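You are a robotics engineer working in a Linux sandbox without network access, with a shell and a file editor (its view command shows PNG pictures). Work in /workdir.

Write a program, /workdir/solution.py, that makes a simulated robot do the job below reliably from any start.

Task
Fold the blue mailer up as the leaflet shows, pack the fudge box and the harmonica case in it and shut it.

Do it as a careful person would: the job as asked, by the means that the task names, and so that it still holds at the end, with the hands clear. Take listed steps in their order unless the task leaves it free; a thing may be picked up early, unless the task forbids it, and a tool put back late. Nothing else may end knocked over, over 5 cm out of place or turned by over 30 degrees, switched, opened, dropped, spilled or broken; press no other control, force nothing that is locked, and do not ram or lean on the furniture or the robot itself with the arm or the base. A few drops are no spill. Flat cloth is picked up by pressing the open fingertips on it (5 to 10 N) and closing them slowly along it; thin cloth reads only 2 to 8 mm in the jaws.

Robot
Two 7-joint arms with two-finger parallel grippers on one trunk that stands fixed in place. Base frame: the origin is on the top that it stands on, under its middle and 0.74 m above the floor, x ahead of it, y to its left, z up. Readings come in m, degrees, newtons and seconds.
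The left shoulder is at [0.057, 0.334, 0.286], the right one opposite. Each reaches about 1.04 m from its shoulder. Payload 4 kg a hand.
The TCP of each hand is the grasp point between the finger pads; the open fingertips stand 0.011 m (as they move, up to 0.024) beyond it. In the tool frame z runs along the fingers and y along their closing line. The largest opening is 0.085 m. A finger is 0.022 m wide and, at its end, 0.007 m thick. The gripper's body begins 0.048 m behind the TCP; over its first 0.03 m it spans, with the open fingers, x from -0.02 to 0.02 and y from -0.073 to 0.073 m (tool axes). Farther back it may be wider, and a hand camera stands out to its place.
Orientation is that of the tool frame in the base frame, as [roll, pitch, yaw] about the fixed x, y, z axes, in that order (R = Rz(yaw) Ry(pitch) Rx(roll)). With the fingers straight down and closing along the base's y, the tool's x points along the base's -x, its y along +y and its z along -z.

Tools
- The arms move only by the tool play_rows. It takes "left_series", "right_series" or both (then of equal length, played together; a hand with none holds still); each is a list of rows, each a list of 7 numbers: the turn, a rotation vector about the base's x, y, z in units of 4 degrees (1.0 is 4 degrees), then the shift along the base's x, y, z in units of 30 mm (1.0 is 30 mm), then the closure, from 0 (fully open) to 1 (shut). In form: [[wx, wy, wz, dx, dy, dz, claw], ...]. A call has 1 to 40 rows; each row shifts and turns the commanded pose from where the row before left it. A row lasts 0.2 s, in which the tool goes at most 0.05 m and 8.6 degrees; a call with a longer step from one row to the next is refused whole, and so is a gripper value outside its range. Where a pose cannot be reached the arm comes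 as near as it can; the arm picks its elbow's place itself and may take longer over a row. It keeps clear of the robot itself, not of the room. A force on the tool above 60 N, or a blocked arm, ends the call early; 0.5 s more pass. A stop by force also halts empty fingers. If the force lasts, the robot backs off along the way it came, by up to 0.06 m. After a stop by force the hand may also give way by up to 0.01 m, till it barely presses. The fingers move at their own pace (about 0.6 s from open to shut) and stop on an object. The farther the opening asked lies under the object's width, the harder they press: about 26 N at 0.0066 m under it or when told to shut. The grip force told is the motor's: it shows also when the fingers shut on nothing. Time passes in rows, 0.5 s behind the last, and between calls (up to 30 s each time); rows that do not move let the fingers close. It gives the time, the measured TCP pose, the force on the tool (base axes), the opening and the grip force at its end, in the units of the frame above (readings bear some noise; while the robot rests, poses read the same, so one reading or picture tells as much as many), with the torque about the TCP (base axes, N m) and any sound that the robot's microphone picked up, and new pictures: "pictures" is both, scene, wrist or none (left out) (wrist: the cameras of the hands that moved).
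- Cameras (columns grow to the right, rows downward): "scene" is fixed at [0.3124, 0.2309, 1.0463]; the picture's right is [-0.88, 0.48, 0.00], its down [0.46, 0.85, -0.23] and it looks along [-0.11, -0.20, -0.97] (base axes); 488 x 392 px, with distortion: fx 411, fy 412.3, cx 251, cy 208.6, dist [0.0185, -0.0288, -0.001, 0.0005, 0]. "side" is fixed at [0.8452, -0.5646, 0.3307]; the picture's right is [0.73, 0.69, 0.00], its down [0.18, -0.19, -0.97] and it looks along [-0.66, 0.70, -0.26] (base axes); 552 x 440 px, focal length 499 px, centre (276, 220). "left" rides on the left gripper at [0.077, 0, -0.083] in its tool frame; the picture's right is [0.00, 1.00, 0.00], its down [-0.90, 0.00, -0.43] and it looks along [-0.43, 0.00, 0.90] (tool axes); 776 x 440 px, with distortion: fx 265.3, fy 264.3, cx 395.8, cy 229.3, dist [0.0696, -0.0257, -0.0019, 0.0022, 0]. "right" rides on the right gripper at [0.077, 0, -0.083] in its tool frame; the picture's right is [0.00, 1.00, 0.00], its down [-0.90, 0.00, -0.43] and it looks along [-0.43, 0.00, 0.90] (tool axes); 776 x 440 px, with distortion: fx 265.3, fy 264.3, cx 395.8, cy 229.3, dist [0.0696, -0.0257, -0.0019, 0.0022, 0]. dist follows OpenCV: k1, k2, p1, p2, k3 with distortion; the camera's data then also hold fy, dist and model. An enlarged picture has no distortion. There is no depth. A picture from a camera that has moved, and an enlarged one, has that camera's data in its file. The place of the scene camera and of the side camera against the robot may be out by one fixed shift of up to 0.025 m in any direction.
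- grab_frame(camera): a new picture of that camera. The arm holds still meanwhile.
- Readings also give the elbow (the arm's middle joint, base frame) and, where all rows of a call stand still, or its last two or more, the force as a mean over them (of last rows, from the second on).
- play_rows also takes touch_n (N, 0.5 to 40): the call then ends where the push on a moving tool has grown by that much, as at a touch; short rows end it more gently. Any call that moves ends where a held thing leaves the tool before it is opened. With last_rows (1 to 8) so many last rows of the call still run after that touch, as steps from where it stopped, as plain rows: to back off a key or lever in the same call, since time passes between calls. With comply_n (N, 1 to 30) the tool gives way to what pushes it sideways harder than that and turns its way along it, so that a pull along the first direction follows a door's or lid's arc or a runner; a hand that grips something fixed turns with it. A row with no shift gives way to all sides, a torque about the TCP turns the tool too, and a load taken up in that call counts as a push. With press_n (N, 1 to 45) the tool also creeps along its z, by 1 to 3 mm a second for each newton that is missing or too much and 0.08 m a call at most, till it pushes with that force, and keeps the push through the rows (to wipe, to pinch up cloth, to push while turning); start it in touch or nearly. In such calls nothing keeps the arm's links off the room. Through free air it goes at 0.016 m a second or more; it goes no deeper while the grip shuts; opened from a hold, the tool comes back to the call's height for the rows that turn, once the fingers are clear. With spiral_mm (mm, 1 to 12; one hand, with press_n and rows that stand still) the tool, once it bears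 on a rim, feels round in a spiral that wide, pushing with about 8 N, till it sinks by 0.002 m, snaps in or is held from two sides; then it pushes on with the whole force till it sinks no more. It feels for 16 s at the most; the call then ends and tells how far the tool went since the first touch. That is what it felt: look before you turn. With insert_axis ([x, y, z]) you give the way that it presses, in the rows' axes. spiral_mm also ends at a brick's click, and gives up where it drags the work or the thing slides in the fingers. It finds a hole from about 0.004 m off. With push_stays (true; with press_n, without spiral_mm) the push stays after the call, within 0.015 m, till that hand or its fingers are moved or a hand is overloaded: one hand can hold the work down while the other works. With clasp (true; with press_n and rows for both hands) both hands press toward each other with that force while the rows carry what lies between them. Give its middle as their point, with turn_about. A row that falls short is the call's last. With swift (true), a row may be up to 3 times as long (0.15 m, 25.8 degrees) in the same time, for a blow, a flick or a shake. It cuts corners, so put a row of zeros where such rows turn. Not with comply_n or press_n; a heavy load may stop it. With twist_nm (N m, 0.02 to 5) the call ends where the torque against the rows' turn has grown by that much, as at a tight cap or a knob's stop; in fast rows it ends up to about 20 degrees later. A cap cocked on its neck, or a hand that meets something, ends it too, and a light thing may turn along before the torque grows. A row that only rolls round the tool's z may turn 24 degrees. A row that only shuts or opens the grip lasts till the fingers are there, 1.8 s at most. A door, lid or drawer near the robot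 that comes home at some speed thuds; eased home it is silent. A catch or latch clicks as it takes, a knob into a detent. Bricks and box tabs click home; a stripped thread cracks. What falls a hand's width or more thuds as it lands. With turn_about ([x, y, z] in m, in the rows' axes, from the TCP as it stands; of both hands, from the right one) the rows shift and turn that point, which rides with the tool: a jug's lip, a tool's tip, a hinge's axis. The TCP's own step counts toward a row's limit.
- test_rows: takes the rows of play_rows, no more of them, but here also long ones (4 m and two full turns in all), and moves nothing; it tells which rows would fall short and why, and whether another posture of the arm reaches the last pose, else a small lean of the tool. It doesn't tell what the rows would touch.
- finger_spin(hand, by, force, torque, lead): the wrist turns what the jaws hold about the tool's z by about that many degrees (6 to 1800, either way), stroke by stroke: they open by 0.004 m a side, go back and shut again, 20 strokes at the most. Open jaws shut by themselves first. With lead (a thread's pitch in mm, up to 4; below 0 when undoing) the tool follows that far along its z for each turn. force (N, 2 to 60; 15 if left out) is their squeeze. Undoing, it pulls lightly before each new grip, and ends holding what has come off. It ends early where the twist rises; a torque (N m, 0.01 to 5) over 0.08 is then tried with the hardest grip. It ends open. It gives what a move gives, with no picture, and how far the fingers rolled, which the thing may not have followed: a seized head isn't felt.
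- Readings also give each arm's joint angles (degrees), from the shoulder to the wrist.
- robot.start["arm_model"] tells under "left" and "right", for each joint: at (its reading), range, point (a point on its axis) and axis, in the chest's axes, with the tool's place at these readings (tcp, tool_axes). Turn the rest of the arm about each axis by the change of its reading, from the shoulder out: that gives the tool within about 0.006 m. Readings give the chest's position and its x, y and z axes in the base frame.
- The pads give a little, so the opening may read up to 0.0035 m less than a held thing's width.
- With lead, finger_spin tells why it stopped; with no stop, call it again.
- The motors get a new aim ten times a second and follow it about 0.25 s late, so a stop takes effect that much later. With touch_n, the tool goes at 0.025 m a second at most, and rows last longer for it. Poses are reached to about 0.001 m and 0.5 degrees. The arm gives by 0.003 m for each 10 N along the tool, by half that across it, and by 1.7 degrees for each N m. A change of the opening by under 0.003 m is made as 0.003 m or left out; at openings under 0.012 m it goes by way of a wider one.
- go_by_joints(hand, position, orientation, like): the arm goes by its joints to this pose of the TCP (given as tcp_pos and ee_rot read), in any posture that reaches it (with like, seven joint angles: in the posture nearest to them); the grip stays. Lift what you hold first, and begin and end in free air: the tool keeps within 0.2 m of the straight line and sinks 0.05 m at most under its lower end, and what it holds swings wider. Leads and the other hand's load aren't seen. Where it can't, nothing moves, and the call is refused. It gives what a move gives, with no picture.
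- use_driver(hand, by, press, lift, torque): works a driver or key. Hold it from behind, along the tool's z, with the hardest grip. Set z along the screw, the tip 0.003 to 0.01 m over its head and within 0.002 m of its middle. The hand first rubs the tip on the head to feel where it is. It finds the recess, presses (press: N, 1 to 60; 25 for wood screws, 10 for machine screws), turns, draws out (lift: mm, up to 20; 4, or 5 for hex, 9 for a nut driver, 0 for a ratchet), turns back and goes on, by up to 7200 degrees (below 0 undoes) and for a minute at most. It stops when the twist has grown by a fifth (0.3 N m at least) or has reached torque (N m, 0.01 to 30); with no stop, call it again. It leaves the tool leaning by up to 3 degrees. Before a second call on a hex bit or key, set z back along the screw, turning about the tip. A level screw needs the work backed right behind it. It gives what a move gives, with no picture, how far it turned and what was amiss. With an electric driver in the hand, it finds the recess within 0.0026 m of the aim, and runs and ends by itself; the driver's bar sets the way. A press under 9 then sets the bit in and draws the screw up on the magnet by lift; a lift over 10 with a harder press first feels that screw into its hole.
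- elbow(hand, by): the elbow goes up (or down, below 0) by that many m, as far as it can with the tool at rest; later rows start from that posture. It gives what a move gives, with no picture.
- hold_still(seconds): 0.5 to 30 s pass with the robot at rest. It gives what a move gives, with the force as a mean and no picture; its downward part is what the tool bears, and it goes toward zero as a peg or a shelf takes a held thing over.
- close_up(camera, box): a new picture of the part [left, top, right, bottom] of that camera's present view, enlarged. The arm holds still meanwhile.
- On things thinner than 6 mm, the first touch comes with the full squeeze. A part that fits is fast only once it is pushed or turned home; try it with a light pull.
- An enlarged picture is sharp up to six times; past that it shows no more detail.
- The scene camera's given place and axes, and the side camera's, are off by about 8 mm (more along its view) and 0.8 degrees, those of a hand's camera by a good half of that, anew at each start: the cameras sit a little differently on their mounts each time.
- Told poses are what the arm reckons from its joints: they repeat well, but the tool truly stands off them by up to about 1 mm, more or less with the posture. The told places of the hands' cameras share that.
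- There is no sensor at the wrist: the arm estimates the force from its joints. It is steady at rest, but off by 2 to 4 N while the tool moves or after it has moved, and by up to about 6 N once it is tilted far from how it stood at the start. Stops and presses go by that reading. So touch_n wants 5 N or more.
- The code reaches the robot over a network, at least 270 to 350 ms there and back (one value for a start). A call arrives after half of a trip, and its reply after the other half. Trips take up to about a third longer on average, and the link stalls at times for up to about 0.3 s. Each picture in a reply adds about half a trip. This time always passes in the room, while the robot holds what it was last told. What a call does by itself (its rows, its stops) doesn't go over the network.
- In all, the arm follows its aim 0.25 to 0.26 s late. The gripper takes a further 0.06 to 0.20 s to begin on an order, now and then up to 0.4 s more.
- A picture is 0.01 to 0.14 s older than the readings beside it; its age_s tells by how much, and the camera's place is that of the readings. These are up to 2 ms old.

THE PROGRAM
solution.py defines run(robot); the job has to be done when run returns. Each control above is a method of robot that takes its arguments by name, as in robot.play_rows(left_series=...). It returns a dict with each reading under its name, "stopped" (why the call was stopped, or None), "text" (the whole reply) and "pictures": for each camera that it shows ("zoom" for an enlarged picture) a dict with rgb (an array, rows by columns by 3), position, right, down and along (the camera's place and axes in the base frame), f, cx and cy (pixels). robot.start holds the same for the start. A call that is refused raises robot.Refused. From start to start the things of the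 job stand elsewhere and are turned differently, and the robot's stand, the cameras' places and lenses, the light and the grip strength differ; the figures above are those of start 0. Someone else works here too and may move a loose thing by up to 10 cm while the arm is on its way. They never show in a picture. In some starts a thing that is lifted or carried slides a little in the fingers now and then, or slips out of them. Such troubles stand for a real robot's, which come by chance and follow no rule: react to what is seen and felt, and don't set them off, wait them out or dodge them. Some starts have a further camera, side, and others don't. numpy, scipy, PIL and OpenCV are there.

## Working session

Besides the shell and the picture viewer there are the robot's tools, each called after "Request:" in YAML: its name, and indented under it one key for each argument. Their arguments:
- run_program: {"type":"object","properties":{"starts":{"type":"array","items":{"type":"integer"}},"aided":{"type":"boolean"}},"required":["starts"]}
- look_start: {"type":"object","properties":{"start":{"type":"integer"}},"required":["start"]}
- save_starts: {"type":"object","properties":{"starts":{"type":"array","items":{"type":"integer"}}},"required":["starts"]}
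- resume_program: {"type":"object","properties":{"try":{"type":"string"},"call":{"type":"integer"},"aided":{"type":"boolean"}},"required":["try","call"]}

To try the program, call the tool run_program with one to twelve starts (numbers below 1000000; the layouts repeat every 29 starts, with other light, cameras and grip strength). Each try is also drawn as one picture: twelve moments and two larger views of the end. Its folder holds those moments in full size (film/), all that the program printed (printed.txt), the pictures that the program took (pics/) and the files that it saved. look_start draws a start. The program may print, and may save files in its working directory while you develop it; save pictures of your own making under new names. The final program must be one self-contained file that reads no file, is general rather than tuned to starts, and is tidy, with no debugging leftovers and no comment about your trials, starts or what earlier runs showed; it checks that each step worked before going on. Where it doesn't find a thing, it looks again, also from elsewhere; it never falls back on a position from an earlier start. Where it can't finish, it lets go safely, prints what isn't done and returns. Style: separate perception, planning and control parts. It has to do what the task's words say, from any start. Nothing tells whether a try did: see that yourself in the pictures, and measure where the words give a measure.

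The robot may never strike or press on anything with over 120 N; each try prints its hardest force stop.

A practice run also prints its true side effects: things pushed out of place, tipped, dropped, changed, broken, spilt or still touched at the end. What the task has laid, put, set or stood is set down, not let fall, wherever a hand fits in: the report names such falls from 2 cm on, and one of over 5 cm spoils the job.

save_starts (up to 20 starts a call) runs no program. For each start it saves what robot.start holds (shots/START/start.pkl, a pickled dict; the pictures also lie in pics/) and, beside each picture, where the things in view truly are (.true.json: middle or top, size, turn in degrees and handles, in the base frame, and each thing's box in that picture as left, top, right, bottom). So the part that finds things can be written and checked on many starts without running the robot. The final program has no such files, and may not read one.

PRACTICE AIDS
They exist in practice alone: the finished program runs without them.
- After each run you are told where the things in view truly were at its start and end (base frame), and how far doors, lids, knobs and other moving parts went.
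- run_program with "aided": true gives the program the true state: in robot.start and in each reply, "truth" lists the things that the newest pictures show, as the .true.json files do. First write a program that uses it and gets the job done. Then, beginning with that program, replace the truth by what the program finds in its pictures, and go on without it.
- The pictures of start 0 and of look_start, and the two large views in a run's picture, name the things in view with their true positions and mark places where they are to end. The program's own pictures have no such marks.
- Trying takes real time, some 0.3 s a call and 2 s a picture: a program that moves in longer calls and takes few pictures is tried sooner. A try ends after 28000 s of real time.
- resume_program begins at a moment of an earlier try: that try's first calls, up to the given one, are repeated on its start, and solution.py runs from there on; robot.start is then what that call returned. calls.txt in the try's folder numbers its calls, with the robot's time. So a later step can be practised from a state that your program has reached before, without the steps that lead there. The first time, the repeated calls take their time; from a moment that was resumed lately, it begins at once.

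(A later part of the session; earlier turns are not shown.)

View /workdir/runs/074_start318/film.png

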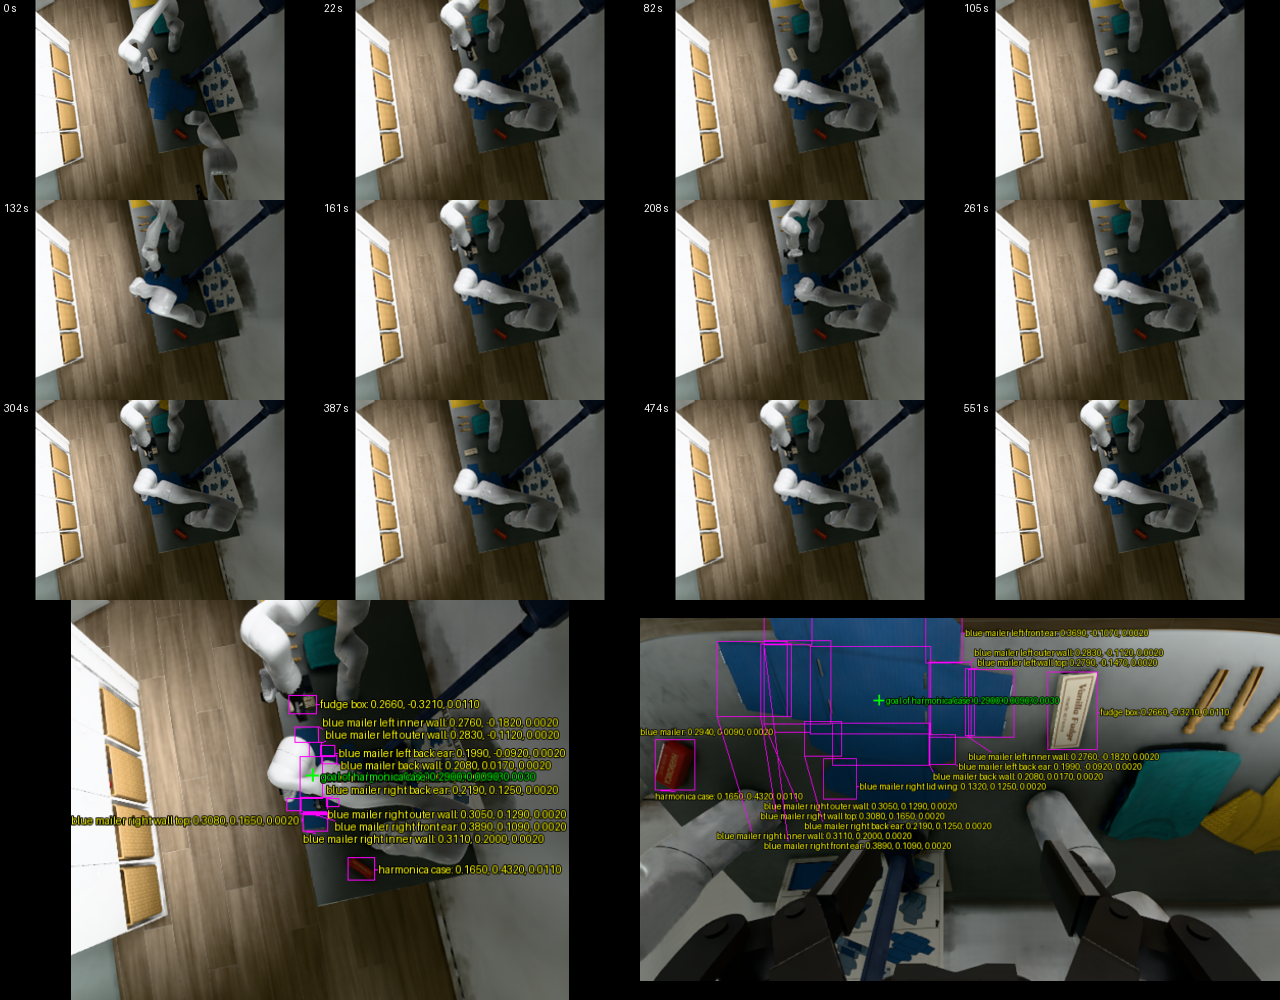

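```bash
cd /workdir && cat runs/074_start318/printed.txt; ls runs/074_start318/pics | wc -l; ls runs/074_start318/pics | grep png | tr '\n' ' '; echo; wc -l src/*; grep -n "is not where it was" src/*.py
```

```text
Trouble in laying the blank ready: the harmonica case is not where it was
Trouble in laying the blank ready: the harmonica case is not where it was
Trouble in laying the blank ready: the harmonica case is not where it was
Trouble in laying the blank ready: the harmonica case is not where it was
Not done: laying the blank ready, lifting the front wall, creasing the back wall, standing the back wall up, standing the front wall up, turning in the left ears, turning in the right ears, rolling in the left side wall, rolling in the right side wall, turning in the left lid wing, turning in the right lid wing, creasing the tuck, packing the fudge box, packing the harmonica case, shutting the lid, pushing the box back from the table's edge.
168
000_left.png 000_right.png 000_scene.png 000_side.png 006_left.png 007_right.png 010_left.png 011_right.png 013_left.png 014_right.png 017_left.png 018_right.png 022_left.png 023_right.png 029_left.png 041_left.png 042_right.png 049_left.png 050_right.png 057_left.png 058_right.png 063_left.png 065_left.png 069_left.png 070_right.png 074_left.png 075_right.png 083_left.png 084_right.png 089_left.png 090_right.png 092_left.png 093_right.png 096_left.png 097_right.png 100_left.png 101_right.png 105_left.png 106_right.png 112_left.png 114_left.png 117_left.png 118_right.png 122_left.png 123_right.png 127_left.png 128_right.png 130_scene.png 136_left.png 137_right.png 142_left.png 143_right.png 145_left.png 146_right.png 148_left.png 149_right.png 152_left.png 153_right.png 156_left.png 157_right.png 163_left.png 165_left.png 168_left.png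 169_right.png 173_left.png 174_right.png 181_left.png 182_right.png 187_left.png 188_right.png 190_left.png 191_right.png 193_left.png 194_right.png 197_left.png 198_right.png 201_left.png 202_right.png 208_left.png 210_left.png 213_left.png 214_right.png 218_left.png 219_right.png 
  186 src/a_head.py
  285 src/b_perception.py
  512 src/c_planning.py
   84 src/d_control.py
  427 src/e_job.py
 1494 total
src/e_job.py:98:        require(share > least, "the mailer is not where it was")
src/e_job.py:238:        raise Trouble(f"the {item.name} is not where it was")
```

```bash
cd /workdir && cat src/a*.py src/b*.py
```

```text
"""Folds the blue mailer, packs the fudge box and the harmonica case in it and shuts it.

Perception fits the known shapes of the blank, the box and the items to the hand cameras' pictures.
Planning turns their places into waypoints, control plays those, and the job strings the steps together.
One hand always holds the mailer while the other one folds; each crease is bent too far, as the card springs back.

Places on the table are (x, y, yaw) in m and degrees. Points of the mailer are in mm in its own frame:
x along the front wall, y from the middle of the base toward the lid, z up.
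"""
import itertools
import re
from collections import namedtuple

import cv2
import numpy as np
from scipy.optimize import least_squares
from scipy.spatial.distance import cdist
from scipy.spatial.transform import Rotation

MM = 0.001


class Trouble(Exception):
    """A step did not work."""


def require(condition, complaint):
    if not condition:
        raise Trouble(complaint)


def vec(*values):
    return np.array(values, float)


def unit(v):
    return np.asarray(v, float) / np.linalg.norm(v)


def sin(degrees):
    return np.sin(np.radians(degrees))


def cos(degrees):
    return np.cos(np.radians(degrees))


def wrap(degrees):
    return (degrees + 180) % 360 - 180


def bearing(v):
    return np.degrees(np.arctan2(v[1], v[0]))


def compass(degrees):
    return vec(cos(degrees), sin(degrees), 0)


def turn(axis, degrees):
    return Rotation.from_rotvec(unit(axis) * np.radians(degrees)).as_matrix()


def level_grid(xs, ys, z):
    x, y = np.meshgrid(xs, ys, indexing="ij")
    return np.stack([x, y, np.full(x.shape, z)], -1).astype(float)


FRONT, BACK, OUT, IN, UP = vec(0, -1, 0), vec(0, 1, 0), vec(1, 0, 0), vec(-1, 0, 0), vec(0, 0, 1)


def on_table(place, points):
    """Points of a thing (mm, its own frame) in the base frame."""
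    return np.asarray(points, float) @ turn(UP, place[2]).T * MM + vec(place[0], place[1], 0)


def is_near(place, other, distance, angle):
    return np.hypot(*(place[:2] - other[:2])) <= distance and abs(wrap(place[2] - other[2])) <= angle


def aligned(place, other):
    """The place of a thing that looks the same after half a turn, with the yaw that is nearest to the other's."""
    return vec(*place[:2], other[2] + wrap(2 * (place[2] - other[2])) / 2)


# ================================================================================================ the things
# Sizes in mm. `colour` weighs red, green and blue so that the item's top stands out from all around it;
# `hue` is the range by which that top is warmer in colour than the table, where it does not glare.
Item = namedtuple("Item", "name length width height colour hue")
FUDGE = Item("fudge box", 115, 50, 21, (2, 1, -2), (-0.15, 0.38))
HARMONICA = Item("harmonica case", 110, 36, 21, (1, -1, 0), (0.38, 5))
ITEMS = (FUDGE, HARMONICA)

CARD = 3.0
FRONT_OUTLINE = [(11, -118.5), (85, -118.5), (85, -116), (110, -114), (134, -101), (134, -62), (129, -57)]
FLAP_OUTLINE = [(134, -54.5), (153.3, -54.5), (153.3, -50.5), (160, -50.5), (222.7, -47.5),
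                (222.7, 47.5), (160, 50.5), (153.3, 50.5), (153.3, 54.5), (134, 54.5)]
BACK_OUTLINE = [(129, 57), (134, 62), (134, 101), (110, 114), (85, 116), (86, 123), (100, 131), (114, 141), (124, 153),
                (132, 167), (132, 197), (77, 215), (77, 222.5), (71, 222.5), (71, 262), (66, 274), (54, 280), (0, 280)]
HALF_BLANK = FRONT_OUTLINE + FLAP_OUTLINE + BACK_OUTLINE
BLANK = np.array([(x, y, CARD) for x, y in HALF_BLANK] + [(-x, y, CARD) for x, y in HALF_BLANK[::-1]])
BOX = vec((-88.5, -55.4, 0), (88.5, 55.4, 66.5))    # opposite corners of the folded box
LID_HINGE, LID_DEPTH = vec(55.5, 67), 103
EARS_MEET = vec(85.5, 0, 0)


# ================================================================================================ the robot
HANDS = ("left", "right")
OTHER = {"left": "right", "right": "left"}
SIGN = {"left": 1, "right": -1}
SHOULDER = {"left": vec(0.057, 0.334, 0.286), "right": vec(0.057, -0.334, 0.286)}
UPPER_ARM, FOREARM = 0.421, 0.314
LEAST_SPAN, MOST_SPAN = 0.252, 0.715    # from shoulder to wrist
MAX_OPENING = 0.085
STIFFNESS = 3200.0      # N/m along the tool


def tip_reach(opening):
    """How far the fingertips stand beyond the TCP at this opening."""
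    return -0.033 + np.sqrt(0.0575 ** 2 - (opening / 2 - 0.0055) ** 2)


def rod(start, end, radius):
    """A rod as a row of balls (x, y, z, radius)."""
    count = int(np.linalg.norm(np.subtract(end, start)) / radius * 1.5) + 2
    return np.column_stack([np.linspace(start, end, count), np.full(count, radius)])


# The arms' columns, and the post of the scene camera between them.
STAND = np.vstack([rod(SHOULDER[hand] * (1, 1, 0), SHOULDER[hand], 0.048) for hand in HANDS]
                  + [rod((0, 0, 0.03), (0, 0, 0.05), 0.05), rod((0, 0, 0.05), (-0.13, 0, 0.7), 0.028)])


class Pose:
    """A waypoint of one hand: TCP, tool axes, opening, the speed (m/s) on the way to it and a pause (s) at it."""

    def __init__(self, p, axes, opening, speed=0.2, pause=0.0):
        self.p, self.axes, self.opening, self.speed, self.pause = np.asarray(p, float), axes, opening, speed, pause

    def shifted(self, by=0.0, **changes):
        return Pose(**{"p": self.p + by, "axes": self.axes, "opening": self.opening, "speed": self.speed, **changes})

    def at_height(self, z, **changes):
        """The same pose with the lowest corner of the fingertips at height z."""
        along_x, along_y, along_z = self.axes[2]
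        lowest = self.p[2] + along_z * tip_reach(self.opening) - abs(along_x) * 0.011 - abs(along_y) * (self.opening / 2 + 0.007)
        return self.shifted(UP * (z - lowest), **changes)

    def wrist(self):
        return self.p - 0.29 * self.axes[:, 2]

    def within_reach(self, hand):
        """The same pose; if the elbow cannot bend that far, leaned away from the shoulder about the fingertips."""
        span = self.wrist() - SHOULDER[hand]
        lack, axis = max(LEAST_SPAN - np.linalg.norm(span), 0), np.cross(unit(span), self.axes[:, 2])
        lean = Rotation.from_rotvec(axis * lack / 0.31 / max(axis @ axis, 0.25)).as_matrix()
        tips = self.axes[:, 2] * tip_reach(self.opening)
        return self.shifted(tips - lean @ tips, axes=lean @ self.axes, pause=self.pause)

    def elbow(self, hand):
        """Where the elbow is when it points up."""
        span = self.wrist() - SHOULDER[hand]
        length, along = np.linalg.norm(span), unit(span)
        part = min((UPPER_ARM ** 2 - FOREARM ** 2 + length ** 2) / (2 * length), UPPER_ARM)
        return SHOULDER[hand] + along * part + unit(UP - along * along[2]) * np.sqrt(UPPER_ARM ** 2 - part ** 2)

    def roll(self, hand):
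        """Where the hand's camera points, seen from the shoulder. The last joint ends near 180 degrees."""
        return wrap(bearing(self.axes[:, 0]) - bearing(self.wrist() - SHOULDER[hand]))

    def balls(self):
        """The room that the hand and its wrist take."""
        half, tip = self.opening / 2, tip_reach(self.opening)
        half_hand = [(0, half + 0.004, tip - 0.01, 0.012), (0, half + 0.006, tip - 0.03, 0.014), (0, half + 0.02, -0.035, 0.017),
                     (0, 0.055, -0.08, 0.018), (0.05, 0.025, -0.165, 0.028)]
        balls = np.vstack([half_hand, np.multiply(half_hand, (1, -1, 1, 1)), (0.08, 0, -0.095, 0.025), (0, 0, -0.075, 0.035),
                           rod((0, 0, -0.12), (0, 0, -0.29), 0.048)])
        return np.column_stack([self.p + balls[:, :3] @ self.axes.T, balls[:, 3]])

    def fingers(self):
        """The corners of the solids that hide part of this hand's own picture."""
        half, tip = self.opening / 2, tip_reach(self.opening)
        pad = itertools.product((-0.014, 0.014), (half - 0.003, half + 0.012), (tip + 0.003, tip - 0.04))
        links = [(x, y, z) for x in (-0.023, 0.023)
                 for y, z in ((half - 0.003, tip - 0.033), (half + 0.036, tip - 0.04), (0.076, -0.06), (0, -0.06))]
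        return [self.p + (solid * vec(1, sign, 1)) @ self.axes.T for solid in (np.array(list(pad)), np.array(links)) for sign in (1, -1)]


# ================================================================================================ perception
# How far a camera may be off: its shift (m), its turn (rad) and how far blue bleeds over an edge (px).
MOUNT_SPREAD = vec(0.003, 0.003, 0.008, 0.006, 0.006, 0.006, 1.0)
FAINT, PLAIN = 0.14, 0.25    # how much an item stands out where it is just to be seen, and where there is no doubt
BALL = np.array([unit(v) for v in itertools.product((-1, 0, 1), repeat=3) if any(v)])


def true_shadows(rgb):
    """Undoes the toe of the cameras' tone curve, which makes dark things look more colourful than they are."""
    light = np.where(rgb > 10, ((rgb + 14) / 269) ** 2.4, rgb / 3295)
    toe = np.minimum(light.min(-1, keepdims=True), 0.04)
    return 255 * (light + np.sqrt(toe / 6.25) - toe) ** (1 / 2.2)


def is_blue(rgb):
    red, green, blue = np.moveaxis(rgb + 2, -1, 0)
    return (blue > 1.27 * red) & (blue > 1.1 * green) & (blue > 22)


def warmth(rgb):
    return np.log((rgb[..., 0] + 5) / (rgb[..., 2] + 5))


class View:
    """One picture with its camera's model, and with its colours set so that the table is grey.
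    `mount` corrects the told place of the camera. Where the `hidden` solids stand in the picture, it reads NaN."""

    def __init__(self, camera, picture, mount, hidden=()):
        self.camera, self.picture, self.mount = camera, picture, mount
        self.position = np.array(picture["position"], float)
        self.axes = np.array([picture["right"], picture["down"], picture["along"]], float)
        self.rgb = true_shadows(cv2.GaussianBlur(np.asarray(picture["rgb"], np.float32), (0, 0), 0.6))
        self.rgb[self.cover(hidden)] = np.nan
        table = self.colours(level_grid(np.arange(0, 0.3, 0.005), np.arange(-0.46, 0.55, 0.005), 0.0))
        table = table[np.isfinite(table[..., 0]) & ~is_blue(table)] + 1
        if len(table) > 50:
            self.rgb /= np.median(table / table[:, 1:2], axis=0)

    def project(self, points, mount=None):
        mount = self.mount if mount is None else mount
        local = (points - self.position) @ self.axes.T @ Rotation.from_rotvec(mount[3:6]).as_matrix() + mount[:3]
        depth = np.maximum(local[..., 2], 1e-3)
        x, y = local[..., 0] / depth, local[..., 1] / depth
        k1, k2, p1, p2, k3 = self.picture.get("dist", (0, 0, 0, 0, 0))
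        square = np.minimum(x * x + y * y, 3.2)
        gain = 1 + k1 * square + k2 * square ** 2 + k3 * square ** 3
        near_x, near_y = np.clip(x, -2, 2), np.clip(y, -2, 2)
        x = x * gain + 2 * p1 * near_x * near_y + p2 * (square + 2 * near_x ** 2)
        y = y * gain + 2 * p2 * near_x * near_y + p1 * (square + 2 * near_y ** 2)
        f = vec(self.picture["f"], self.picture.get("fy", self.picture["f"]))
        return np.stack([x, y], -1) * f + (self.picture["cx"], self.picture["cy"])

    def cover(self, solids):
        """Which pixels the convex solids (arrays of corners) cover."""
        mask = np.zeros(self.rgb.shape[:2], np.uint8)
        for corners in solids:
            if np.min((corners - self.position) @ self.axes[2]) > 0.01:
                cv2.fillConvexPoly(mask, cv2.convexHull(np.round(self.project(corners)).astype(np.int32)), 1)
        return mask > 0

    def pixels(self, uv):
        """Colours at a two-dimensional array of picture points; NaN where nothing is seen."""
        uv = np.clip(uv, -10, 1e4).astype(np.float32)
        return cv2.remap(self.rgb, uv[..., 0], uv[..., 1], cv2.INTER_LINEAR, borderValue=(np.nan,) * 3)

    def colours(self, points):
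        return self.pixels(self.project(points))

    def blue_share(self, points):
        """The share of the lines of sight through these points that end on blue card."""
        colours = self.colours(points)
        return is_blue(colours).sum() / max(np.isfinite(colours[..., 0]).sum(), 1)

    def blue_edges(self, edges, reach):
        """Looks across each expected edge (point, direction, outward direction) for where the blue ends.
        Returns which were found, the picture points and the edges' normals there."""
        points, tangents, outward = edges
        uv = self.project(points)
        along = self.project(points + tangents * MM) - uv
        across = self.project(points + outward * MM) - uv
        normals = np.stack([along[:, 1], -along[:, 0]], -1) / (np.linalg.norm(along, axis=1, keepdims=True) + 1e-9)
        normals *= np.sign(np.sum(normals * across, 1, keepdims=True))
        limit = 1.5 + reach * self.picture["f"] / np.linalg.norm(points - self.position, axis=1)
        span = int(min(limit.max(), 90)) + 5
        offsets = np.arange(-span, span + 1)
        colours = self.pixels(uv[:, None] + offsets[:, None] * normals[:, None])
        blue, level = is_blue(colours), np.maximum(colours[..., 2] - colours[..., 0], 0)
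        fall = level[:, 2:-4] - level[:, 4:-2]
        fits = blue[:, :-6] & ~blue[:, 6:] & np.isfinite(level[:, 6:] + fall) & (np.abs(offsets[3:-3]) <= limit[:, None])
        score = np.where(fits, fall, 0)
        best = np.clip(score.argmax(1), 1, score.shape[1] - 2)
        before, peak, after = (np.nan_to_num(fall[np.arange(len(uv)), best + k]) for k in (-1, 0, 1))
        shift = np.clip(0.5 * (after - before) / np.maximum(2 * peak - before - after, 1e-3), -0.5, 0.5)
        return score.max(1) > 6, uv + (offsets[3:-3][best] + shift)[:, None] * normals, normals


def edge_samples(lines, spacing=5.0):
    """Points along straight edges (start, end, outward direction; mm), with each edge's two directions."""
    rows = []
    for start, end, outward in lines:
        length = np.linalg.norm(end - start)
        for distance in np.arange(3 + (length - 6) % spacing / 2, length - 2.99, spacing):
            rows.append((start + (end - start) * distance / length, (end - start) / length, outward))
    return np.moveaxis(np.array(rows), 1, 0)


def flat_edges(outline, signs=(1, -1)):
    """The edges of card that lies flat. The outline runs counter-clockwise for x > 0; sign -1 mirrors it."""
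    return edge_samples([(vec(s * x0, y0, CARD), vec(s * x1, y1, CARD), unit((s * (y1 - y0), x0 - x1, 0)))
                         for (x0, y0), (x1, y1) in zip(outline, outline[1:]) for s in signs])


def box_edges(view, place):
    """The edges of the folded box at which its blue ends for a camera that looks at it from the front.
    Shadow takes a little off the walls' feet, and the pale cut edge a little off the front wall's rim."""
    (_, front, _), (side, back, top) = BOX
    eye = (view.position - vec(place[0], place[1], 0)) @ turn(UP, place[2]) / MM
    lines = [(vec(-side, y, z), vec(side, y, z), outward) for y, z, outward in ((front + 3, 0, FRONT), (front, top - 5.7, UP))]
    for sign in (1, -1):
        x, z = (side - 2, 0) if sign * eye[0] > side else (side + 1.7, top)
        lines.append((vec(sign * x, front, z), vec(sign * x, back, z), sign * OUT))
    return edge_samples(lines, 4)


def search_near(sights, place, reach):
    """The place within reach at which most edges have blue inside them and none outside; `sights` pairs views with edges."""
    shifts = level_grid(*[np.arange(-reach, reach + MM, 0.004)] * 2, 0).reshape(-1, 1, 3)
    best = (-1, place)
    for yaw in place[2] + 3 * np.arange(-int(reach / 0.008), int(reach / 0.008) + 1):
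        score = 0
        for view, (points, _, outward) in sights:
            inside, outside = (view.colours(on_table((*place[:2], yaw), (points + gap * outward)[::2]) + shifts) for gap in (-4, 4))
            score = score + (is_blue(inside) & ~is_blue(outside) & np.isfinite(outside[..., 0])).sum(1)
        if score.max() > best[0]:
            best = (score.max(), vec(*place[:2], yaw) + shifts[score.argmax(), 0])
    return best[1]


def fit_place(sights, place, reach, calibrate=False):
    """Moves the mailer till its edges lie on those in the pictures.
    With `calibrate` the cameras' mounts are fitted too. Returns the place and the share of the edges that agree."""
    mounts = {view.camera: view.mount for view, _ in sights} if calibrate else {}
    state = np.concatenate([place, *mounts.values()])
    prior = np.concatenate([place, np.zeros(len(state) - 3)])
    spread = np.concatenate([vec(0.05, 0.05, 20)] + [MOUNT_SPREAD] * len(mounts))

    def placed(edges, place):
        return on_table(place, edges[0]), *(edges[1:] @ turn(UP, place[2]).T)

    def misfits(state, found):
        tried, parts = dict(zip(mounts, state[3:].reshape(-1, len(MOUNT_SPREAD)))), []
        for (view, edges), (seen, uv, normals) in zip(sights, found):
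            mount = tried.get(view.camera, view.mount)
            parts.append(np.sum((view.project(on_table(state, edges[0][seen]), mount) - uv[seen]) * normals[seen], 1) + mount[6])
        return np.concatenate(parts)

    for reach in np.geomspace(reach, 0.002, 5):
        found = [view.blue_edges(placed(edges, state), reach) for view, edges in sights]
        if sum(seen.sum() for seen, _, _ in found) < 12:
            return state[:3], 0.0
        state = least_squares(lambda s: np.concatenate([misfits(s, found), (s - prior) / spread]), state,
                              loss="cauchy", f_scale=max(0.7, 200 * reach), x_scale=spread).x
        for mount, fitted in zip(mounts.values(), state[3:].reshape(-1, len(MOUNT_SPREAD))):
            mount[:] = fitted
    in_view = sum(np.isfinite(view.colours(on_table(state, edges[:1]))[..., 0]).sum() for view, edges in sights)
    return state[:3], float(np.sum(np.abs(misfits(state, found)) < 1.5) / max(in_view, 30))


def search_blank(views, step=0.005):
    """The rough place of the flat blank: where its shape covers most blue and has least blue around it."""
    xs, ys = np.arange(-0.25, 0.7, step), np.arange(-0.7, 0.7, step)
    colours = np.array([view.colours(level_grid(xs, ys, CARD * MM)) for view in views])
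    evidence = np.where(is_blue(colours).any(0), 1.0, np.where(np.isfinite(colours[..., 0]).any(0), -0.6, 0))
    half = int(0.31 / step)
    evidence = np.pad(evidence.astype(np.float32), half)
    best = (-np.inf, None)
    for yaw in range(-180, 180, 3):
        corners = np.round((on_table((0, 0, yaw), BLANK)[:, 1::-1] / step + half) * 8).astype(np.int32)
        inside = cv2.fillPoly(np.zeros((2 * half + 1,) * 2, np.float32), [corners], 1, shift=3)
        score = cv2.matchTemplate(evidence, 2 * inside - cv2.dilate(inside, np.ones((7, 7))), cv2.TM_CCORR)
        i, j = np.unravel_index(score.argmax(), score.shape)
        if score[i, j] > best[0]:
            best = (score[i, j], vec(xs[i], ys[j], yaw))
    return best[1]


def table_edge(views):
    """How far ahead the table ends: where its hue gives way to that of the floor."""
    xs = np.arange(0.12, 0.6, 0.001)
    colours = np.concatenate([view.colours(level_grid(xs, np.arange(-0.4, 0.4, 0.004), 0.0)) for view in views], axis=1)
    colours[is_blue(colours)] = np.nan
    hue = np.ma.median(np.ma.masked_invalid(warmth(colours)), axis=1).filled(np.nan)
    rise = np.nan_to_num(hue[8:] - hue[:-8])
    first = np.flatnonzero(rise > 0.15)
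    if not len(first):
        return xs[-1]
    near = slice(first[0], first[0] + 12)
    return float(np.average(xs[4:-4][near], weights=np.maximum(rise[near], 0)))


def search_top(view, item, centre, reach, yaws, step, flank=(0, 0, 0)):
    """The best rectangle of the item's size and colour at its height, within `reach` (x, y) of the centre.
    The item's own sides show beside it as far as `flank`. Returns its place and how much it stands out."""
    length, width = round(item.length * MM / step), round(item.width * MM / step)
    band, count = max(2, round(0.003 / step)), int(np.hypot(*reach) / step)
    margin = band + round(np.linalg.norm(flank) / step)
    us = (np.arange(-count - margin, count + margin + length) - (length - 1) / 2) * step
    vs = (np.arange(-count - margin, count + margin + width) - (width - 1) / 2) * step
    shifts = level_grid(*[np.arange(-count, count + 1) * step] * 2, 0.0)
    best = (vec(*centre, 0), -np.inf)
    for yaw in yaws:
        axes = turn(UP, yaw)
        colours = view.colours(level_grid(us, vs, 0.0) @ axes.T + vec(*centre, item.height * MM))
        seen, warm = np.isfinite(colours[..., 0]), warmth(colours)
        in_hue = (warm > np.where(colours[..., 0] > 240, 0.02, 0.07)) & (warm < item.hue[1])
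        layers = (colours @ vec(*item.colour), colours.mean(-1), in_hue, seen)
        sums = [cv2.integral(np.where(seen, layer, 0).astype(float)) for layer in layers]

        def means(u, v, long, wide):
            u0, u1, v0, v1 = (slice(margin + k, margin + k + 2 * count + 1) for k in (u, u + long, v, v + wide))
            *totals, area = (s[u1, v1] - s[u0, v1] - s[u1, v0] + s[u0, v0] for s in sums)
            return np.where(area > 0.4 * long * wide, totals / np.maximum(area, 1), np.nan)

        def borders(gap, du=0, dv=0):
            return np.array([means(min(du, 0) - gap, 0, band, width)[0], means(max(du, 0) + gap + length - band, 0, band, width)[0],
                             means(0, min(dv, 0) - gap, length, band)[0], means(0, max(dv, 0) + gap + width - band, length, band)[0]])

        tint, light, alike = means(0, 0, length, width)
        du, dv, _ = np.round(flank @ axes / step).astype(int)
        steps = ((borders(0) + tint) / 2 - (borders(band) + borders(band, du, dv)) / 2) / (light + 25)
        steps[:2] = np.where(np.isnan(steps[:2]), 0.85 * np.minimum(steps[1::-1], steps[2:].min(0)), steps[:2])    # one end may be hidden
        steps = np.nan_to_num(steps, nan=-1.0)
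        offsets = (shifts @ axes.T)[..., :2]
        allowed = (alike > 0.6) & np.all(np.abs(offsets) <= reach, -1)
        score = np.where(allowed, (steps.min(0) + 0.5 * np.minimum(steps, 0.6).mean(0)) / 1.5, -1)
        i, j = np.unravel_index(score.argmax(), score.shape)
        if score[i, j] > best[1]:
            best = (vec(*(centre + offsets[i, j]), yaw), score[i, j])
    return best


def match_item(view, item, centre, reach):
    """The place at which the item most likely lies flat on the table, and how much it stands out there."""
    rough, _ = search_top(view, item, centre, reach, range(0, 180, 6), 0.003)
    flank = (view.position - rough) * (1, 1, 0) * item.height * MM / view.position[2]
    return search_top(view, item, rough[:2], (0.012, 0.012), rough[2] + np.arange(-8, 8.1, 1), 0.001, flank)


def share_inside(view, item, place):
    """How much of the item's top is seen through the opening of the box."""
    step = 2
    colours = view.colours(on_table(place, level_grid(np.arange(-72, 73, step), np.arange(-46, 47, step), BOX[1, 2])))
    least, most = item.hue
    return np.sum((warmth(colours) > least) & (warmth(colours) < most)) * step ** 2 / (0.75 * item.length * item.width)


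def stray_blue(view, place):
    """How much blue card is seen around the folded box, as a share of the box's own area in the picture."""
    def cover(margin):
        return view.cover([on_table(place, list(itertools.product(*(BOX + margin * vec((-1, -1, 0), (1, 1, 1))).T)))])

    return (is_blue(view.rgb) & cover(50) & ~cover(6)).sum() / max(cover(0).sum(), 1)


class Eyes:
    """Takes pictures and marks the robot's own parts in them."""

    def __init__(self, robot, hands):
        self.robot, self.hands = robot, hands
        self.mounts = {camera: np.zeros_like(MOUNT_SPREAD) for camera in HANDS + ("scene",)}

    def view(self, camera):
        picture = self.robot.grab_frame(camera=camera)["pictures"][camera]
        balls, hidden = [STAND], []
        for hand in HANDS:
            pose, elbow = self.hands.measured(hand), self.hands.elbow(hand)
            balls += [rod(SHOULDER[hand], elbow, 0.05), rod(elbow, pose.wrist(), 0.05)]
            if hand == camera:
                hidden += pose.fingers()
            else:
                balls.append(pose.balls() + vec(0, 0, 0, 0.005))
        hidden += [ball[:3] + BALL * ball[3] for ball in np.vstack(balls)]
        return View(camera, picture, self.mounts[camera], hidden)
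```

```bash
cd /workdir && cat src/d*.py src/e*.py
```

```text
# ================================================================================================ control
class Hands:
    """Plays waypoints on both arms and keeps track of what they were last told."""

    def __init__(self, robot):
        self.robot, self.reply, self.sounds = robot, robot.start, ""
        self.aim = {hand: self.measured(hand) for hand in HANDS}

    def measured(self, hand):
        axes = Rotation.from_euler("xyz", self.reply[hand + "_ee_rot"], degrees=True).as_matrix()
        return Pose(self.reply[hand + "_tcp_pos"], axes, float(np.clip(self.reply[hand + "_opening"], 0, MAX_OPENING)))

    def opening(self, hand):
        return self.reply[hand + "_opening"] / MM

    def force(self, hand):
        return np.array(self.reply[hand + "_ft_force"], float)

    def elbow(self, hand):
        return np.array(self.reply[hand + "_elbow"], float)

    def crossed_first(self):
        """Both hands, beginning with the one that is farther over on the other's side."""
        return sorted(HANDS, key=lambda hand: SIGN[hand] * self.aim[hand].p[1])

    def resync(self):
        """A call that ends early leaves both arms aimed at where they stand."""
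        for hand in HANDS:
            self.aim[hand] = self.measured(hand).shifted(opening=self.aim[hand].opening)

    @staticmethod
    def rows(poses):
        return [[*(np.degrees(Rotation.from_matrix(after.axes @ before.axes.T).as_rotvec()) / 4).tolist(),
                 *((after.p - before.p) / 0.03).tolist(), float(np.clip(1 - after.opening / MAX_OPENING, 0, 1))]
                for before, after in zip(poses, poses[1:])]

    def can_play(self, hand, path):
        poses = [self.aim[hand]] + interpolate(hand, self.aim[hand], [pose.shifted(speed=1.0) for pose in path])
        picks = np.unique(np.linspace(0, len(poses) - 1, 41).round().astype(int))
        reply = self.robot.test_rows(**{hand + "_series": self.rows([poses[k] for k in picks])})
        return "short by" not in reply["text"]

    def paired(self, paths):
        """Equally many steps for both hands. A hand without a path gets steps too, so that it keeps any push."""
        steps = {hand: interpolate(hand, self.aim[hand], paths[hand] or [self.aim[hand]]) for hand in HANDS}
        count = max(len(poses) for poses in steps.values())
        return {hand: poses + poses[-1:] * (count - len(poses)) for hand, poses in steps.items()}

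    def move(self, left=(), right=(), carrying=False, **options):
        """Plays a path on either hand or both. Returns whether a touch that was asked for ended it."""
        steps, self.sounds = self.paired({"left": left, "right": right}), ""
        while steps["left"]:
            played = min(len(steps["left"]), 40)
            series = {hand + "_series": self.rows([self.aim[hand]] + steps[hand][:played]) for hand in HANDS}
            self.reply = self.robot.play_rows(**series, **options)
            self.sounds += " ".join(re.findall(r"heard: (.*)", self.reply["text"])) + " "
            self.aim = {hand: steps[hand][played - 1].shifted(speed=0.2) for hand in HANDS}
            stopped = self.reply["stopped"] or ("out of reach" if "out of reach" in self.reply["text"] else "")
            if not stopped:
                steps = {hand: poses[played:] for hand, poses in steps.items()}
                continue
            self.resync()
            if "as was asked" in stopped:
                return True
            require("left the tool" in stopped and not carrying, stopped.split(";")[0])
            row = re.search(r"row (\d+)", stopped)
            played = min(int(row.group(1)), played) if row else played
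            steps = self.paired({hand: poses[played - 1:] for hand, poses in steps.items()})
        return False

    def move_one(self, hand, path, **options):
        return self.move(**{hand: path}, **options)

    def go_by_joints(self, hand, goal):
        """Brings the arm to the pose with its elbow up."""
        heading = bearing(goal.wrist() - SHOULDER[hand])
        self.reply = self.robot.go_by_joints(
            hand=hand, position=goal.p.tolist(), like=[-heading, 5, 0, 100, 0, 80, -goal.roll(hand)],
            orientation=Rotation.from_matrix(goal.axes).as_euler("xyz", degrees=True).tolist())
        self.resync()
        require(not self.reply["stopped"], "the arm was stopped")
        self.aim[hand] = goal.shifted(opening=self.aim[hand].opening)


# ================================================================================================ the job
class Job:
    """The steps in the leaflet's order. Each one checks its result and raises Trouble if that is not there."""

    def __init__(self, robot):
        self.robot = robot
        self.hands = Hands(robot)
        self.eyes = Eyes(robot, self.hands)
        self.place = self.edge = None       # of the mailer; x of the table's front edge
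        self.items = {}                     # where each item was last seen
        self.holds = {}                     # for each hand that holds the mailer: its plan and the path to let go
        self.carried = {}                   # the item that a hand has taken

    def steps(self):
        return [("laying the blank ready", self.lay_ready), ("lifting the front wall", self.open_front),
                ("creasing the back wall", self.crease_back), ("standing the back wall up", self.stand_back),
                ("standing the front wall up", self.stand_front),
                *((f"turning in the {hand} ears", lambda hand=hand: self.turn_ears(hand)) for hand in HANDS),
                *((f"rolling in the {hand} side wall", lambda hand=hand: self.fold_side(hand)) for hand in HANDS),
                *((f"turning in the {hand} lid wing", lambda hand=hand: self.turn_wing(hand)) for hand in HANDS),
                ("creasing the tuck", self.bend_tuck),
                ("packing the fudge box", lambda: self.pack(FUDGE, 24)),
                ("packing the harmonica case", lambda: self.pack(HARMONICA, 37)),
                ("shutting the lid", self.shut), ("pushing the box back from the table's edge", self.secure)]

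    def run(self):
        steps = self.steps()
        for number, (name, step) in enumerate(steps):
            if not self.attempt(name, step):
                print("Not done: " + ", ".join(name for name, _ in steps[number:]) + ".")
                return

    def attempt(self, name, step, tries=4):
        for number in range(tries):
            try:
                if number and self.place is not None:
                    self.locate_anew()
                step()
                return True
            except (Trouble, self.robot.Refused) as trouble:
                print(f"Trouble in {name}: {trouble}")
                self.withdraw()
        return False

    # ---- hands
    def side(self, hand):
        return Side(self.place, hand)

    def hold(self, hand, plan):
        """This hand holds the mailer as `plan` says; then the other one lets go."""
        if hand not in self.holds or self.holds[hand][0] is not plan:
            self.let_go(hand)
            take, leave, thickness = plan(self.side(hand))
            self.hands.move_one(hand, take)
            if thickness:
                self.require_pinch(hand, "the wall", thickness)
            self.holds[hand] = plan, leave
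        self.let_go(OTHER[hand])

    def let_go(self, hand):
        if hand in self.holds:
            self.hands.move_one(hand, self.holds.pop(hand)[1])

    def is_pinching(self, hand, thickness):
        return -1.2 - thickness / 15 < self.hands.opening(hand) - thickness < 4.5

    def require_pinch(self, hand, what, thickness=CARD):
        require(self.is_pinching(hand, thickness), f"{what} is not between the fingers")

    def withdraw(self):
        """Sets down what is carried, opens both hands and takes them up and away."""
        self.holds.clear()
        for hand in self.hands.crossed_first():
            try:
                item = self.carried.pop(hand, None)
                if item and self.is_pinching(hand, item.width):
                    self.hands.move_one(hand, [self.hands.aim[hand].at_height(0.002, speed=0.05)], touch_n=10)
                here = self.hands.measured(hand)
                wide = min(item.width * MM + 0.008 if item else here.opening + 0.025, MAX_OPENING)
                up = here.shifted(UP * max(0.02, 0.24 - here.p[2]), opening=wide, speed=0.08)
                self.hands.move_one(hand, [here.shifted(opening=wide, pause=0.6), up])
                self.hands.move_one(hand, [survey_pose(hand)])
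            except (Trouble, self.robot.Refused) as trouble:
                print(f"Trouble in withdrawing the {hand} hand: {trouble}")

    # ---- looking
    def look(self, hand, pose):
        self.hands.move_one(hand, [pose])
        return self.eyes.view(hand)

    def look_with_both(self, pose_of):
        self.hands.move(*([pose_of(hand)] for hand in HANDS))
        return [self.eyes.view(hand) for hand in HANDS]

    def settle(self, place, share, least=0.45):
        require(share > least, "the mailer is not where it was")
        self.place = place

    def locate(self, sights, reach=0.024, least=0.45):
        rough = search_near(sights, self.place, reach)
        place, share = fit_place(sights, rough, 0.006)
        self.settle(place, share if is_near(place, rough, 0.02, 8) else 0, least)

    def locate_by_flap(self, hand):
        view = self.look(hand, over_flap(self.side(hand)))
        self.locate([(view, flat_edges(FLAP_OUTLINE, [SIGN[hand]]))])
        return view

    def locate_box(self):
        views = self.look_with_both(lambda hand: waiting(self.side(hand)))
        self.locate([(view, box_edges(view, self.place)) for view in views], 0.04)
        return views

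    def ready_box(self):
        """Lets go of the folded box and finds it. If it has left the work place, slides it back by a side wall."""
        for hand in HANDS:
            self.let_go(hand)
        self.locate_box()
        goal = work_place(self.edge)
        if not is_near(self.place, goal, 0.025, 8):
            hand = hand_beside(self.place)
            self.hold(hand, hold_side_wall)
            self.hands.move_one(hand, slide_box(hand, self.place, goal))
            self.place = goal
            self.holds[hand] = None, hold_side_wall(self.side(hand)).leave
            self.let_go(hand)
            self.locate_box()

    def locate_anew(self):
        """Searches widely for the mailer, however far it is folded."""
        views = self.look_with_both(survey_pose)
        self.locate([(view, edges) for view in views for edges in (flat_edges(FLAP_OUTLINE), box_edges(view, self.place))], 0.12, 0.2)

    def require_bare(self, view, points, what):
        require(view.blue_share(points) < 0.3, f"{what} has not stayed up")

    def find_blank(self, views, calibrate=False):
        sights = [(view, flat_edges(HALF_BLANK)) for view in views]
        rough, _ = fit_place(sights, search_blank(views), 0.02)
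        self.settle(*fit_place(sights, rough, 0.016, calibrate))

    def looks_at_table(self):
        """Pictures from one place after another."""
        for number in (0, 3, 1):
            views = self.look_with_both(lambda hand: survey_pose(hand, number))
            self.hands.move(*([survey_pose(hand)] for hand in HANDS))
            yield views
        yield [self.eyes.view("scene")]

    def find_items(self, items, views=()):
        """Looks on till all these items are plain to see on the table; failing that, takes the best sight of each."""
        table = ((self.edge - 0.05) / 2, 0), ((self.edge + 0.05) / 2, 0.56)
        best = dict.fromkeys(items, (None, 0))
        for views in itertools.chain([views], self.looks_at_table()):
            for item, view in itertools.product(items, views):
                best[item] = max(best[item], match_item(view, item, *table), key=lambda sight: sight[1])
            if all(contrast > PLAIN for _, contrast in best.values()):
                break
        for item, (place, contrast) in best.items():
            require(contrast > FAINT, f"the {item.name} is not to be seen")
            self.items[item] = place

    # ---- making ready
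    def survey(self):
        """Finds the flat blank. Seeing it in several ways also tells how each camera sits on its hand."""
        views = [view for number in (2, 0, 1) for view in self.look_with_both(lambda hand: survey_pose(hand, number))]
        self.find_blank(views, calibrate=True)
        return views[2:]

    def take_stock(self):
        for hand in self.hands.crossed_first():
            self.hands.go_by_joints(hand, survey_pose(hand))
        views = self.survey()
        self.edge = table_edge(views[2:])
        self.find_items(ITEMS, views)

    def lay_ready(self):
        """Takes the items out of the way and slides the blank to where both hands can work on it."""
        self.take_stock()
        for _ in range(20):
            room, ready = Room(self.place, self.edge), is_ready(self.place, self.edge)
            hindering = [item for item in ITEMS if room.gap(item, self.items[item]) < 0.008 or ready and not self.is_handy(item)]
            if hindering:
                self.park(hindering[0], room)
            elif ready:
                self.survey()
                self.hold_blank()
                return
            else:
                self.slide_blank()
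            self.find_blank(self.look_with_both(survey_pose))
        raise Trouble("the blank does not come to its place")

    def hold_blank(self):
        self.hands.move(*([before_flap(self.side(hand))] for hand in HANDS))
        self.hold("right", hold_base)
        self.locate([(self.eyes.view("left"), flat_edges(HALF_BLANK))])

    def slide_blank(self):
        paths = drag(self.place, self.edge)
        self.hands.move(**{hand: paths[hand][0][:1] if hand in paths else [aside(hand)] for hand in HANDS})
        self.hands.move(**{hand: down[1:] for hand, (down, _) in paths.items()})
        self.hands.move(**{hand: on + [survey_pose(hand)] for hand, (_, on) in paths.items()})

    def ways(self, item, goal, stands, obstacles=STAND):
        others = [item_balls(other, place) for other, place in self.items.items() if other != item]
        return ways_to_shift(stands, item, self.items[item], goal, self.edge, np.vstack([obstacles, *others]))

    def ways_to_stage(self, item, box):
        hand = hand_beside(self.items[item])
        stands = {hand: {hand: waiting(Side(box, hand)), OTHER[hand]: aside(OTHER[hand])}}
        return self.ways(item, staging_place(Side(box, hand)), stands, np.vstack([STAND, box_balls(box)]))

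    def is_handy(self, item):
        """Whether the item can be fetched with ease from where it lies once the box stands."""
        way = next(self.ways_to_stage(item, work_place(self.edge)), None)
        return way is not None and way.lean <= 30

    def park(self, item, room):
        hand = hand_beside(self.items[item])
        goals = [place for place in parking_places(hand, self.edge) if room.gap(item, place) > 0.015]
        require(goals, f"there is no room for the {item.name}")
        stands = {each: {each: survey_pose(each), OTHER[each]: aside(OTHER[each])} for each in (hand, OTHER[hand])}
        self.shift(item, lambda: (way for goal in goals for way in self.ways(item, goal, stands)))

    # ---- the items
    def sight_item(self, hand, item, place, lean):
        """A close look from right over the item, and from higher up if need be. Returns its place, with the heading kept."""
        for back in (110, 190):
            seen, contrast = match_item(self.look(hand, item_grip(item, place, lean, 22, back=back)), item, place[:2], (0.11, 0.11))
            if contrast > FAINT:
                self.items[item] = aligned(seen, place)
                return self.items[item]
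        self.hands.move_one(hand, [survey_pose(hand)])
        self.find_items([item])
        raise Trouble(f"the {item.name} is not where it was")

    def grip_item(self, hand, item, place, lean):
        del self.items[item]
        self.hands.move_one(hand, [over_item(item, place, lean), item_grip(item, place, lean, 22, back=28)])
        require(not self.hands.move_one(hand, [item_grip(item, place, lean, 22, speed=25)], touch_n=12), f"the fingers met the {item.name}")
        self.hands.move_one(hand, [item_grip(item, place, lean, speed=60, pause=0.6)])
        self.require_pinch(hand, f"the {item.name}", item.width)
        self.carried[hand] = item

    def shift(self, item, ways):
        """Sets the item down at another place on the table, in the first of the `ways` that the arm can go."""
        for _ in range(3):
            way = next((way for way in ways() if self.try_way(way)), None)
            require(way is not None, f"the {item.name} cannot be reached")
            place = self.sight_item(way.hand, item, way.place, way.lean)
            if is_near(place, way.place, 0.008, 5):
                break
        hand, lean, goal = way.hand, way.lean, way.goal
        self.grip_item(hand, item, place, lean)
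        self.hands.move_one(hand, carry(item, place, goal, lean, self.edge), carrying=True)
        self.hands.move_one(hand, [item_grip(item, goal, lean, speed=25)], carrying=True, touch_n=10)
        here = self.hands.aim[hand]
        self.hands.move_one(hand, [here.shifted(opening=(item.width + 22) * MM, speed=0.06, pause=0.4), over_item(item, goal, lean)])
        self.items[self.carried.pop(hand)] = goal
        self.hands.move_one(hand, [way.stand[hand]])

    def try_way(self, way):
        for hand in (OTHER[way.hand], way.hand):
            if np.linalg.norm(self.hands.aim[hand].p - way.stand[hand].p) > 0.005:
                self.hands.move_one(hand, [way.stand[hand]])
        return self.hands.can_play(way.hand, way.path)

    def pack(self, item, depth):
        """Lays the item in the box, with the fingertips `depth` mm over the table."""
        self.ready_box()
        if item not in self.items:
            if self.is_packed("right", item):
                return
            self.find_items([item])
        hand = hand_beside(self.items[item])
        side = self.side(hand)
        if not is_near(aligned(self.items[item], staging_place(side)), staging_place(side), 0.015, 15):
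            self.shift(item, lambda: self.ways_to_stage(item, self.place))
        place = self.sight_item(hand, item, staging_place(side), 0)
        require(is_near(place, staging_place(side), 0.025, 25), f"the {item.name} has been moved")
        self.grip_item(hand, item, place, 0)
        over, down, away = into_box(side, item, place, depth)
        self.hands.move_one(hand, over + down, carrying=True)
        self.hands.move_one(hand, away)
        del self.carried[hand]
        require(self.is_packed(hand, item), f"the {item.name} is not in the box")

    def is_packed(self, hand, item):
        """Looks into the box from several places, as the item may glare."""
        side = self.side(hand)
        views = (self.look(hand, side.at((x, y, 230), opening=85, forward=-8)) for x, y in ((0, -10), (35, -40), (-35, -40)))
        packed = any(share_inside(view, item, self.place) > 0.15 for view in views)
        self.hands.move_one(hand, [waiting(side)])
        return packed

    # ---- folding
    def open_front(self):
        if not self.holds:
            self.hold_blank()
        side = self.side("left")
        self.hands.move(left=lift_front(side) + bend_front(side, 130, 0.8))
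        self.require_bare(self.look("left", before_flap(side)), side.patch((30, 80), (-114, -102)), "the front wall")

    def crease_back(self):
        self.hold("right", hold_base)
        self.hands.move(left=pinch_front(self.side("left")))
        self.require_pinch("left", "the front wall")
        del self.holds["right"]
        self.hands.move(right=[self.hands.aim["right"].shifted(0.03 * UP)])
        self.place = swinging_place(self.edge)
        side = self.side("left")
        take, leave, _ = hold_back_wall(self.side("right"))
        self.hands.move(left=[front_grip(side, lean=8, speed=60)], right=take[:1])
        self.hands.move(right=take[1:])
        self.hands.move(left=swing_base(side))
        self.require_pinch("left", "the front wall")
        self.hands.move(right=leave)
        self.place = work_place(self.edge)
        side = self.side("left")
        self.hands.move(left=free_lid(side, drawn_out(self.edge)))
        self.hold("right", hold_flap)
        self.hands.move(left=leave_front(side))
        self.require_bare(self.locate_by_flap("left"), side.patch((112, 128), (170, 192)), "the lid")

    def stand_back(self):
        self.hold("right", hold_flap)
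        side = self.side("left")
        self.hands.move(left=bend_back(side))
        self.require_bare(self.locate_by_flap("left"), side.patch((88, 110), (92, 98)), "the back wall")

    def stand_front(self):
        self.hold("right", hold_between_ears)
        side = self.side("left")
        self.hands.move(left=[side.at((120, -140, 150), forward=20)] + bend_front(side, 149, 4.4))
        self.require_bare(self.locate_by_flap("left"), side.patch((88, 110), (-101, -95)), "the front wall")

    def turn_ears(self, hand):
        self.hold(OTHER[hand], hold_between_ears if hand == "left" else hold_flap_root)
        self.locate_by_flap(hand)
        side = self.side(hand)
        self.hands.move_one(hand, [waiting(side)] + bend_front_ear(side) + bend_back_ear(side))
        view = self.locate_by_flap(hand)
        for name, ys in (("front", (-74, -64)), ("back", (64, 74))):
            self.require_bare(view, side.patch((98, 114), ys), f"the {name} ear")

    def brace(self):
        """The right hand sets the front and back wall upright by their ears and keeps them so."""
        if not self.holds:
            self.locate_by_flap("left")
            self.hold("left", hold_flap_root)
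            self.locate_by_flap("right")
        before = self.side("right").points(EARS_MEET)
        self.hold("right", hold_ears)
        self.locate_by_flap("left")
        require(abs(self.side("right").points(EARS_MEET) - before)[0] < 0.006, "the mailer has slipped in the hold")

    def fold_side(self, hand):
        if hand == "left":
            self.brace()
        else:
            if "left" not in self.holds:
                self.locate_by_flap("right")
                self.hold("left", hold_side_wall)
            self.let_go("right")
            self.locate_by_flap("right")
        side = self.side(hand)
        to_pinch, upright = raise_side_wall(side)
        self.hands.move_one(hand, to_pinch)
        self.require_pinch(hand, "the inner wall")
        self.hands.move_one(hand, upright + roll_side_wall(side))
        self.seat(side)

    def seat(self, side):
        """Squeezes the rolled wall, bears down on it and lets it spring open under that load, till both tabs click into their slots."""
        hand, clicks = side.hand, self.hands.sounds.count("click")
        for push in (34, 34, 38, 42, 46, 46):
            self.hands.move_one(hand, [astride(side, 14, 14, 30), astride(side, 14, 0, pause=0.8)])
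            clicks += self.hands.sounds.count("click")
            z = 14 - np.clip((push - self.hands.force(hand)[2]) / 2.3, 4, 15)
            self.hands.move_one(hand, [astride(side, z, 0, 25, pause=0.4), astride(side, z - 1, 13, pause=0.8)])
            clicks += self.hands.sounds.count("click")
            if clicks >= 2:
                self.hands.move_one(hand, [astride(side, z + 2, 13), astride(side, z + 2, 0, pause=0.8)])
                self.holds[hand] = None, leave_side_wall(side)
                return
        raise Trouble("the tabs have not clicked")

    def turn_wing(self, hand):
        if hand == "left" or not self.holds:
            self.ready_box()
        self.hold(OTHER[hand], hold_side_wall)
        side = self.side(hand)
        self.hands.move_one(hand, bend_wing(side))
        self.require_bare(self.look(hand, over_flap(side)), side.patch((108, 124), (66, 74), 125), "the wing")
        self.hands.move_one(hand, [waiting(side)])

    def bend_tuck(self):
        if not self.holds:
            self.ready_box()
        self.hold("left", hold_side_wall)
        to_pinch, over = crease_tuck(self.side("right"))
        self.hands.move(right=to_pinch)
        self.require_pinch("right", "the tuck")
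        self.hands.move(right=over)

    def shut(self):
        self.ready_box()
        self.hold("left", hold_rim)
        self.hands.move(right=close_lid(self.side("right")))
        self.let_go("left")
        self.robot.hold_still(seconds=3)
        require(max(stray_blue(view, self.place) for view in self.locate_box()) < 0.03, "the lid has not stayed shut")

    def secure(self):
        overhang = on_table(self.place, (0, BOX[0, 1], 0))[0] - self.edge
        if overhang > 0:
            self.hands.move(left=[Side(self.place).at((260, -70, 220), forward=10, opening=85)],
                            right=push_back(self.side("right"), overhang + 0.01))
            self.place = self.place - vec(overhang + 0.01, 0, 0)
            self.locate_box()


def run(robot):
    Job(robot).run()
```

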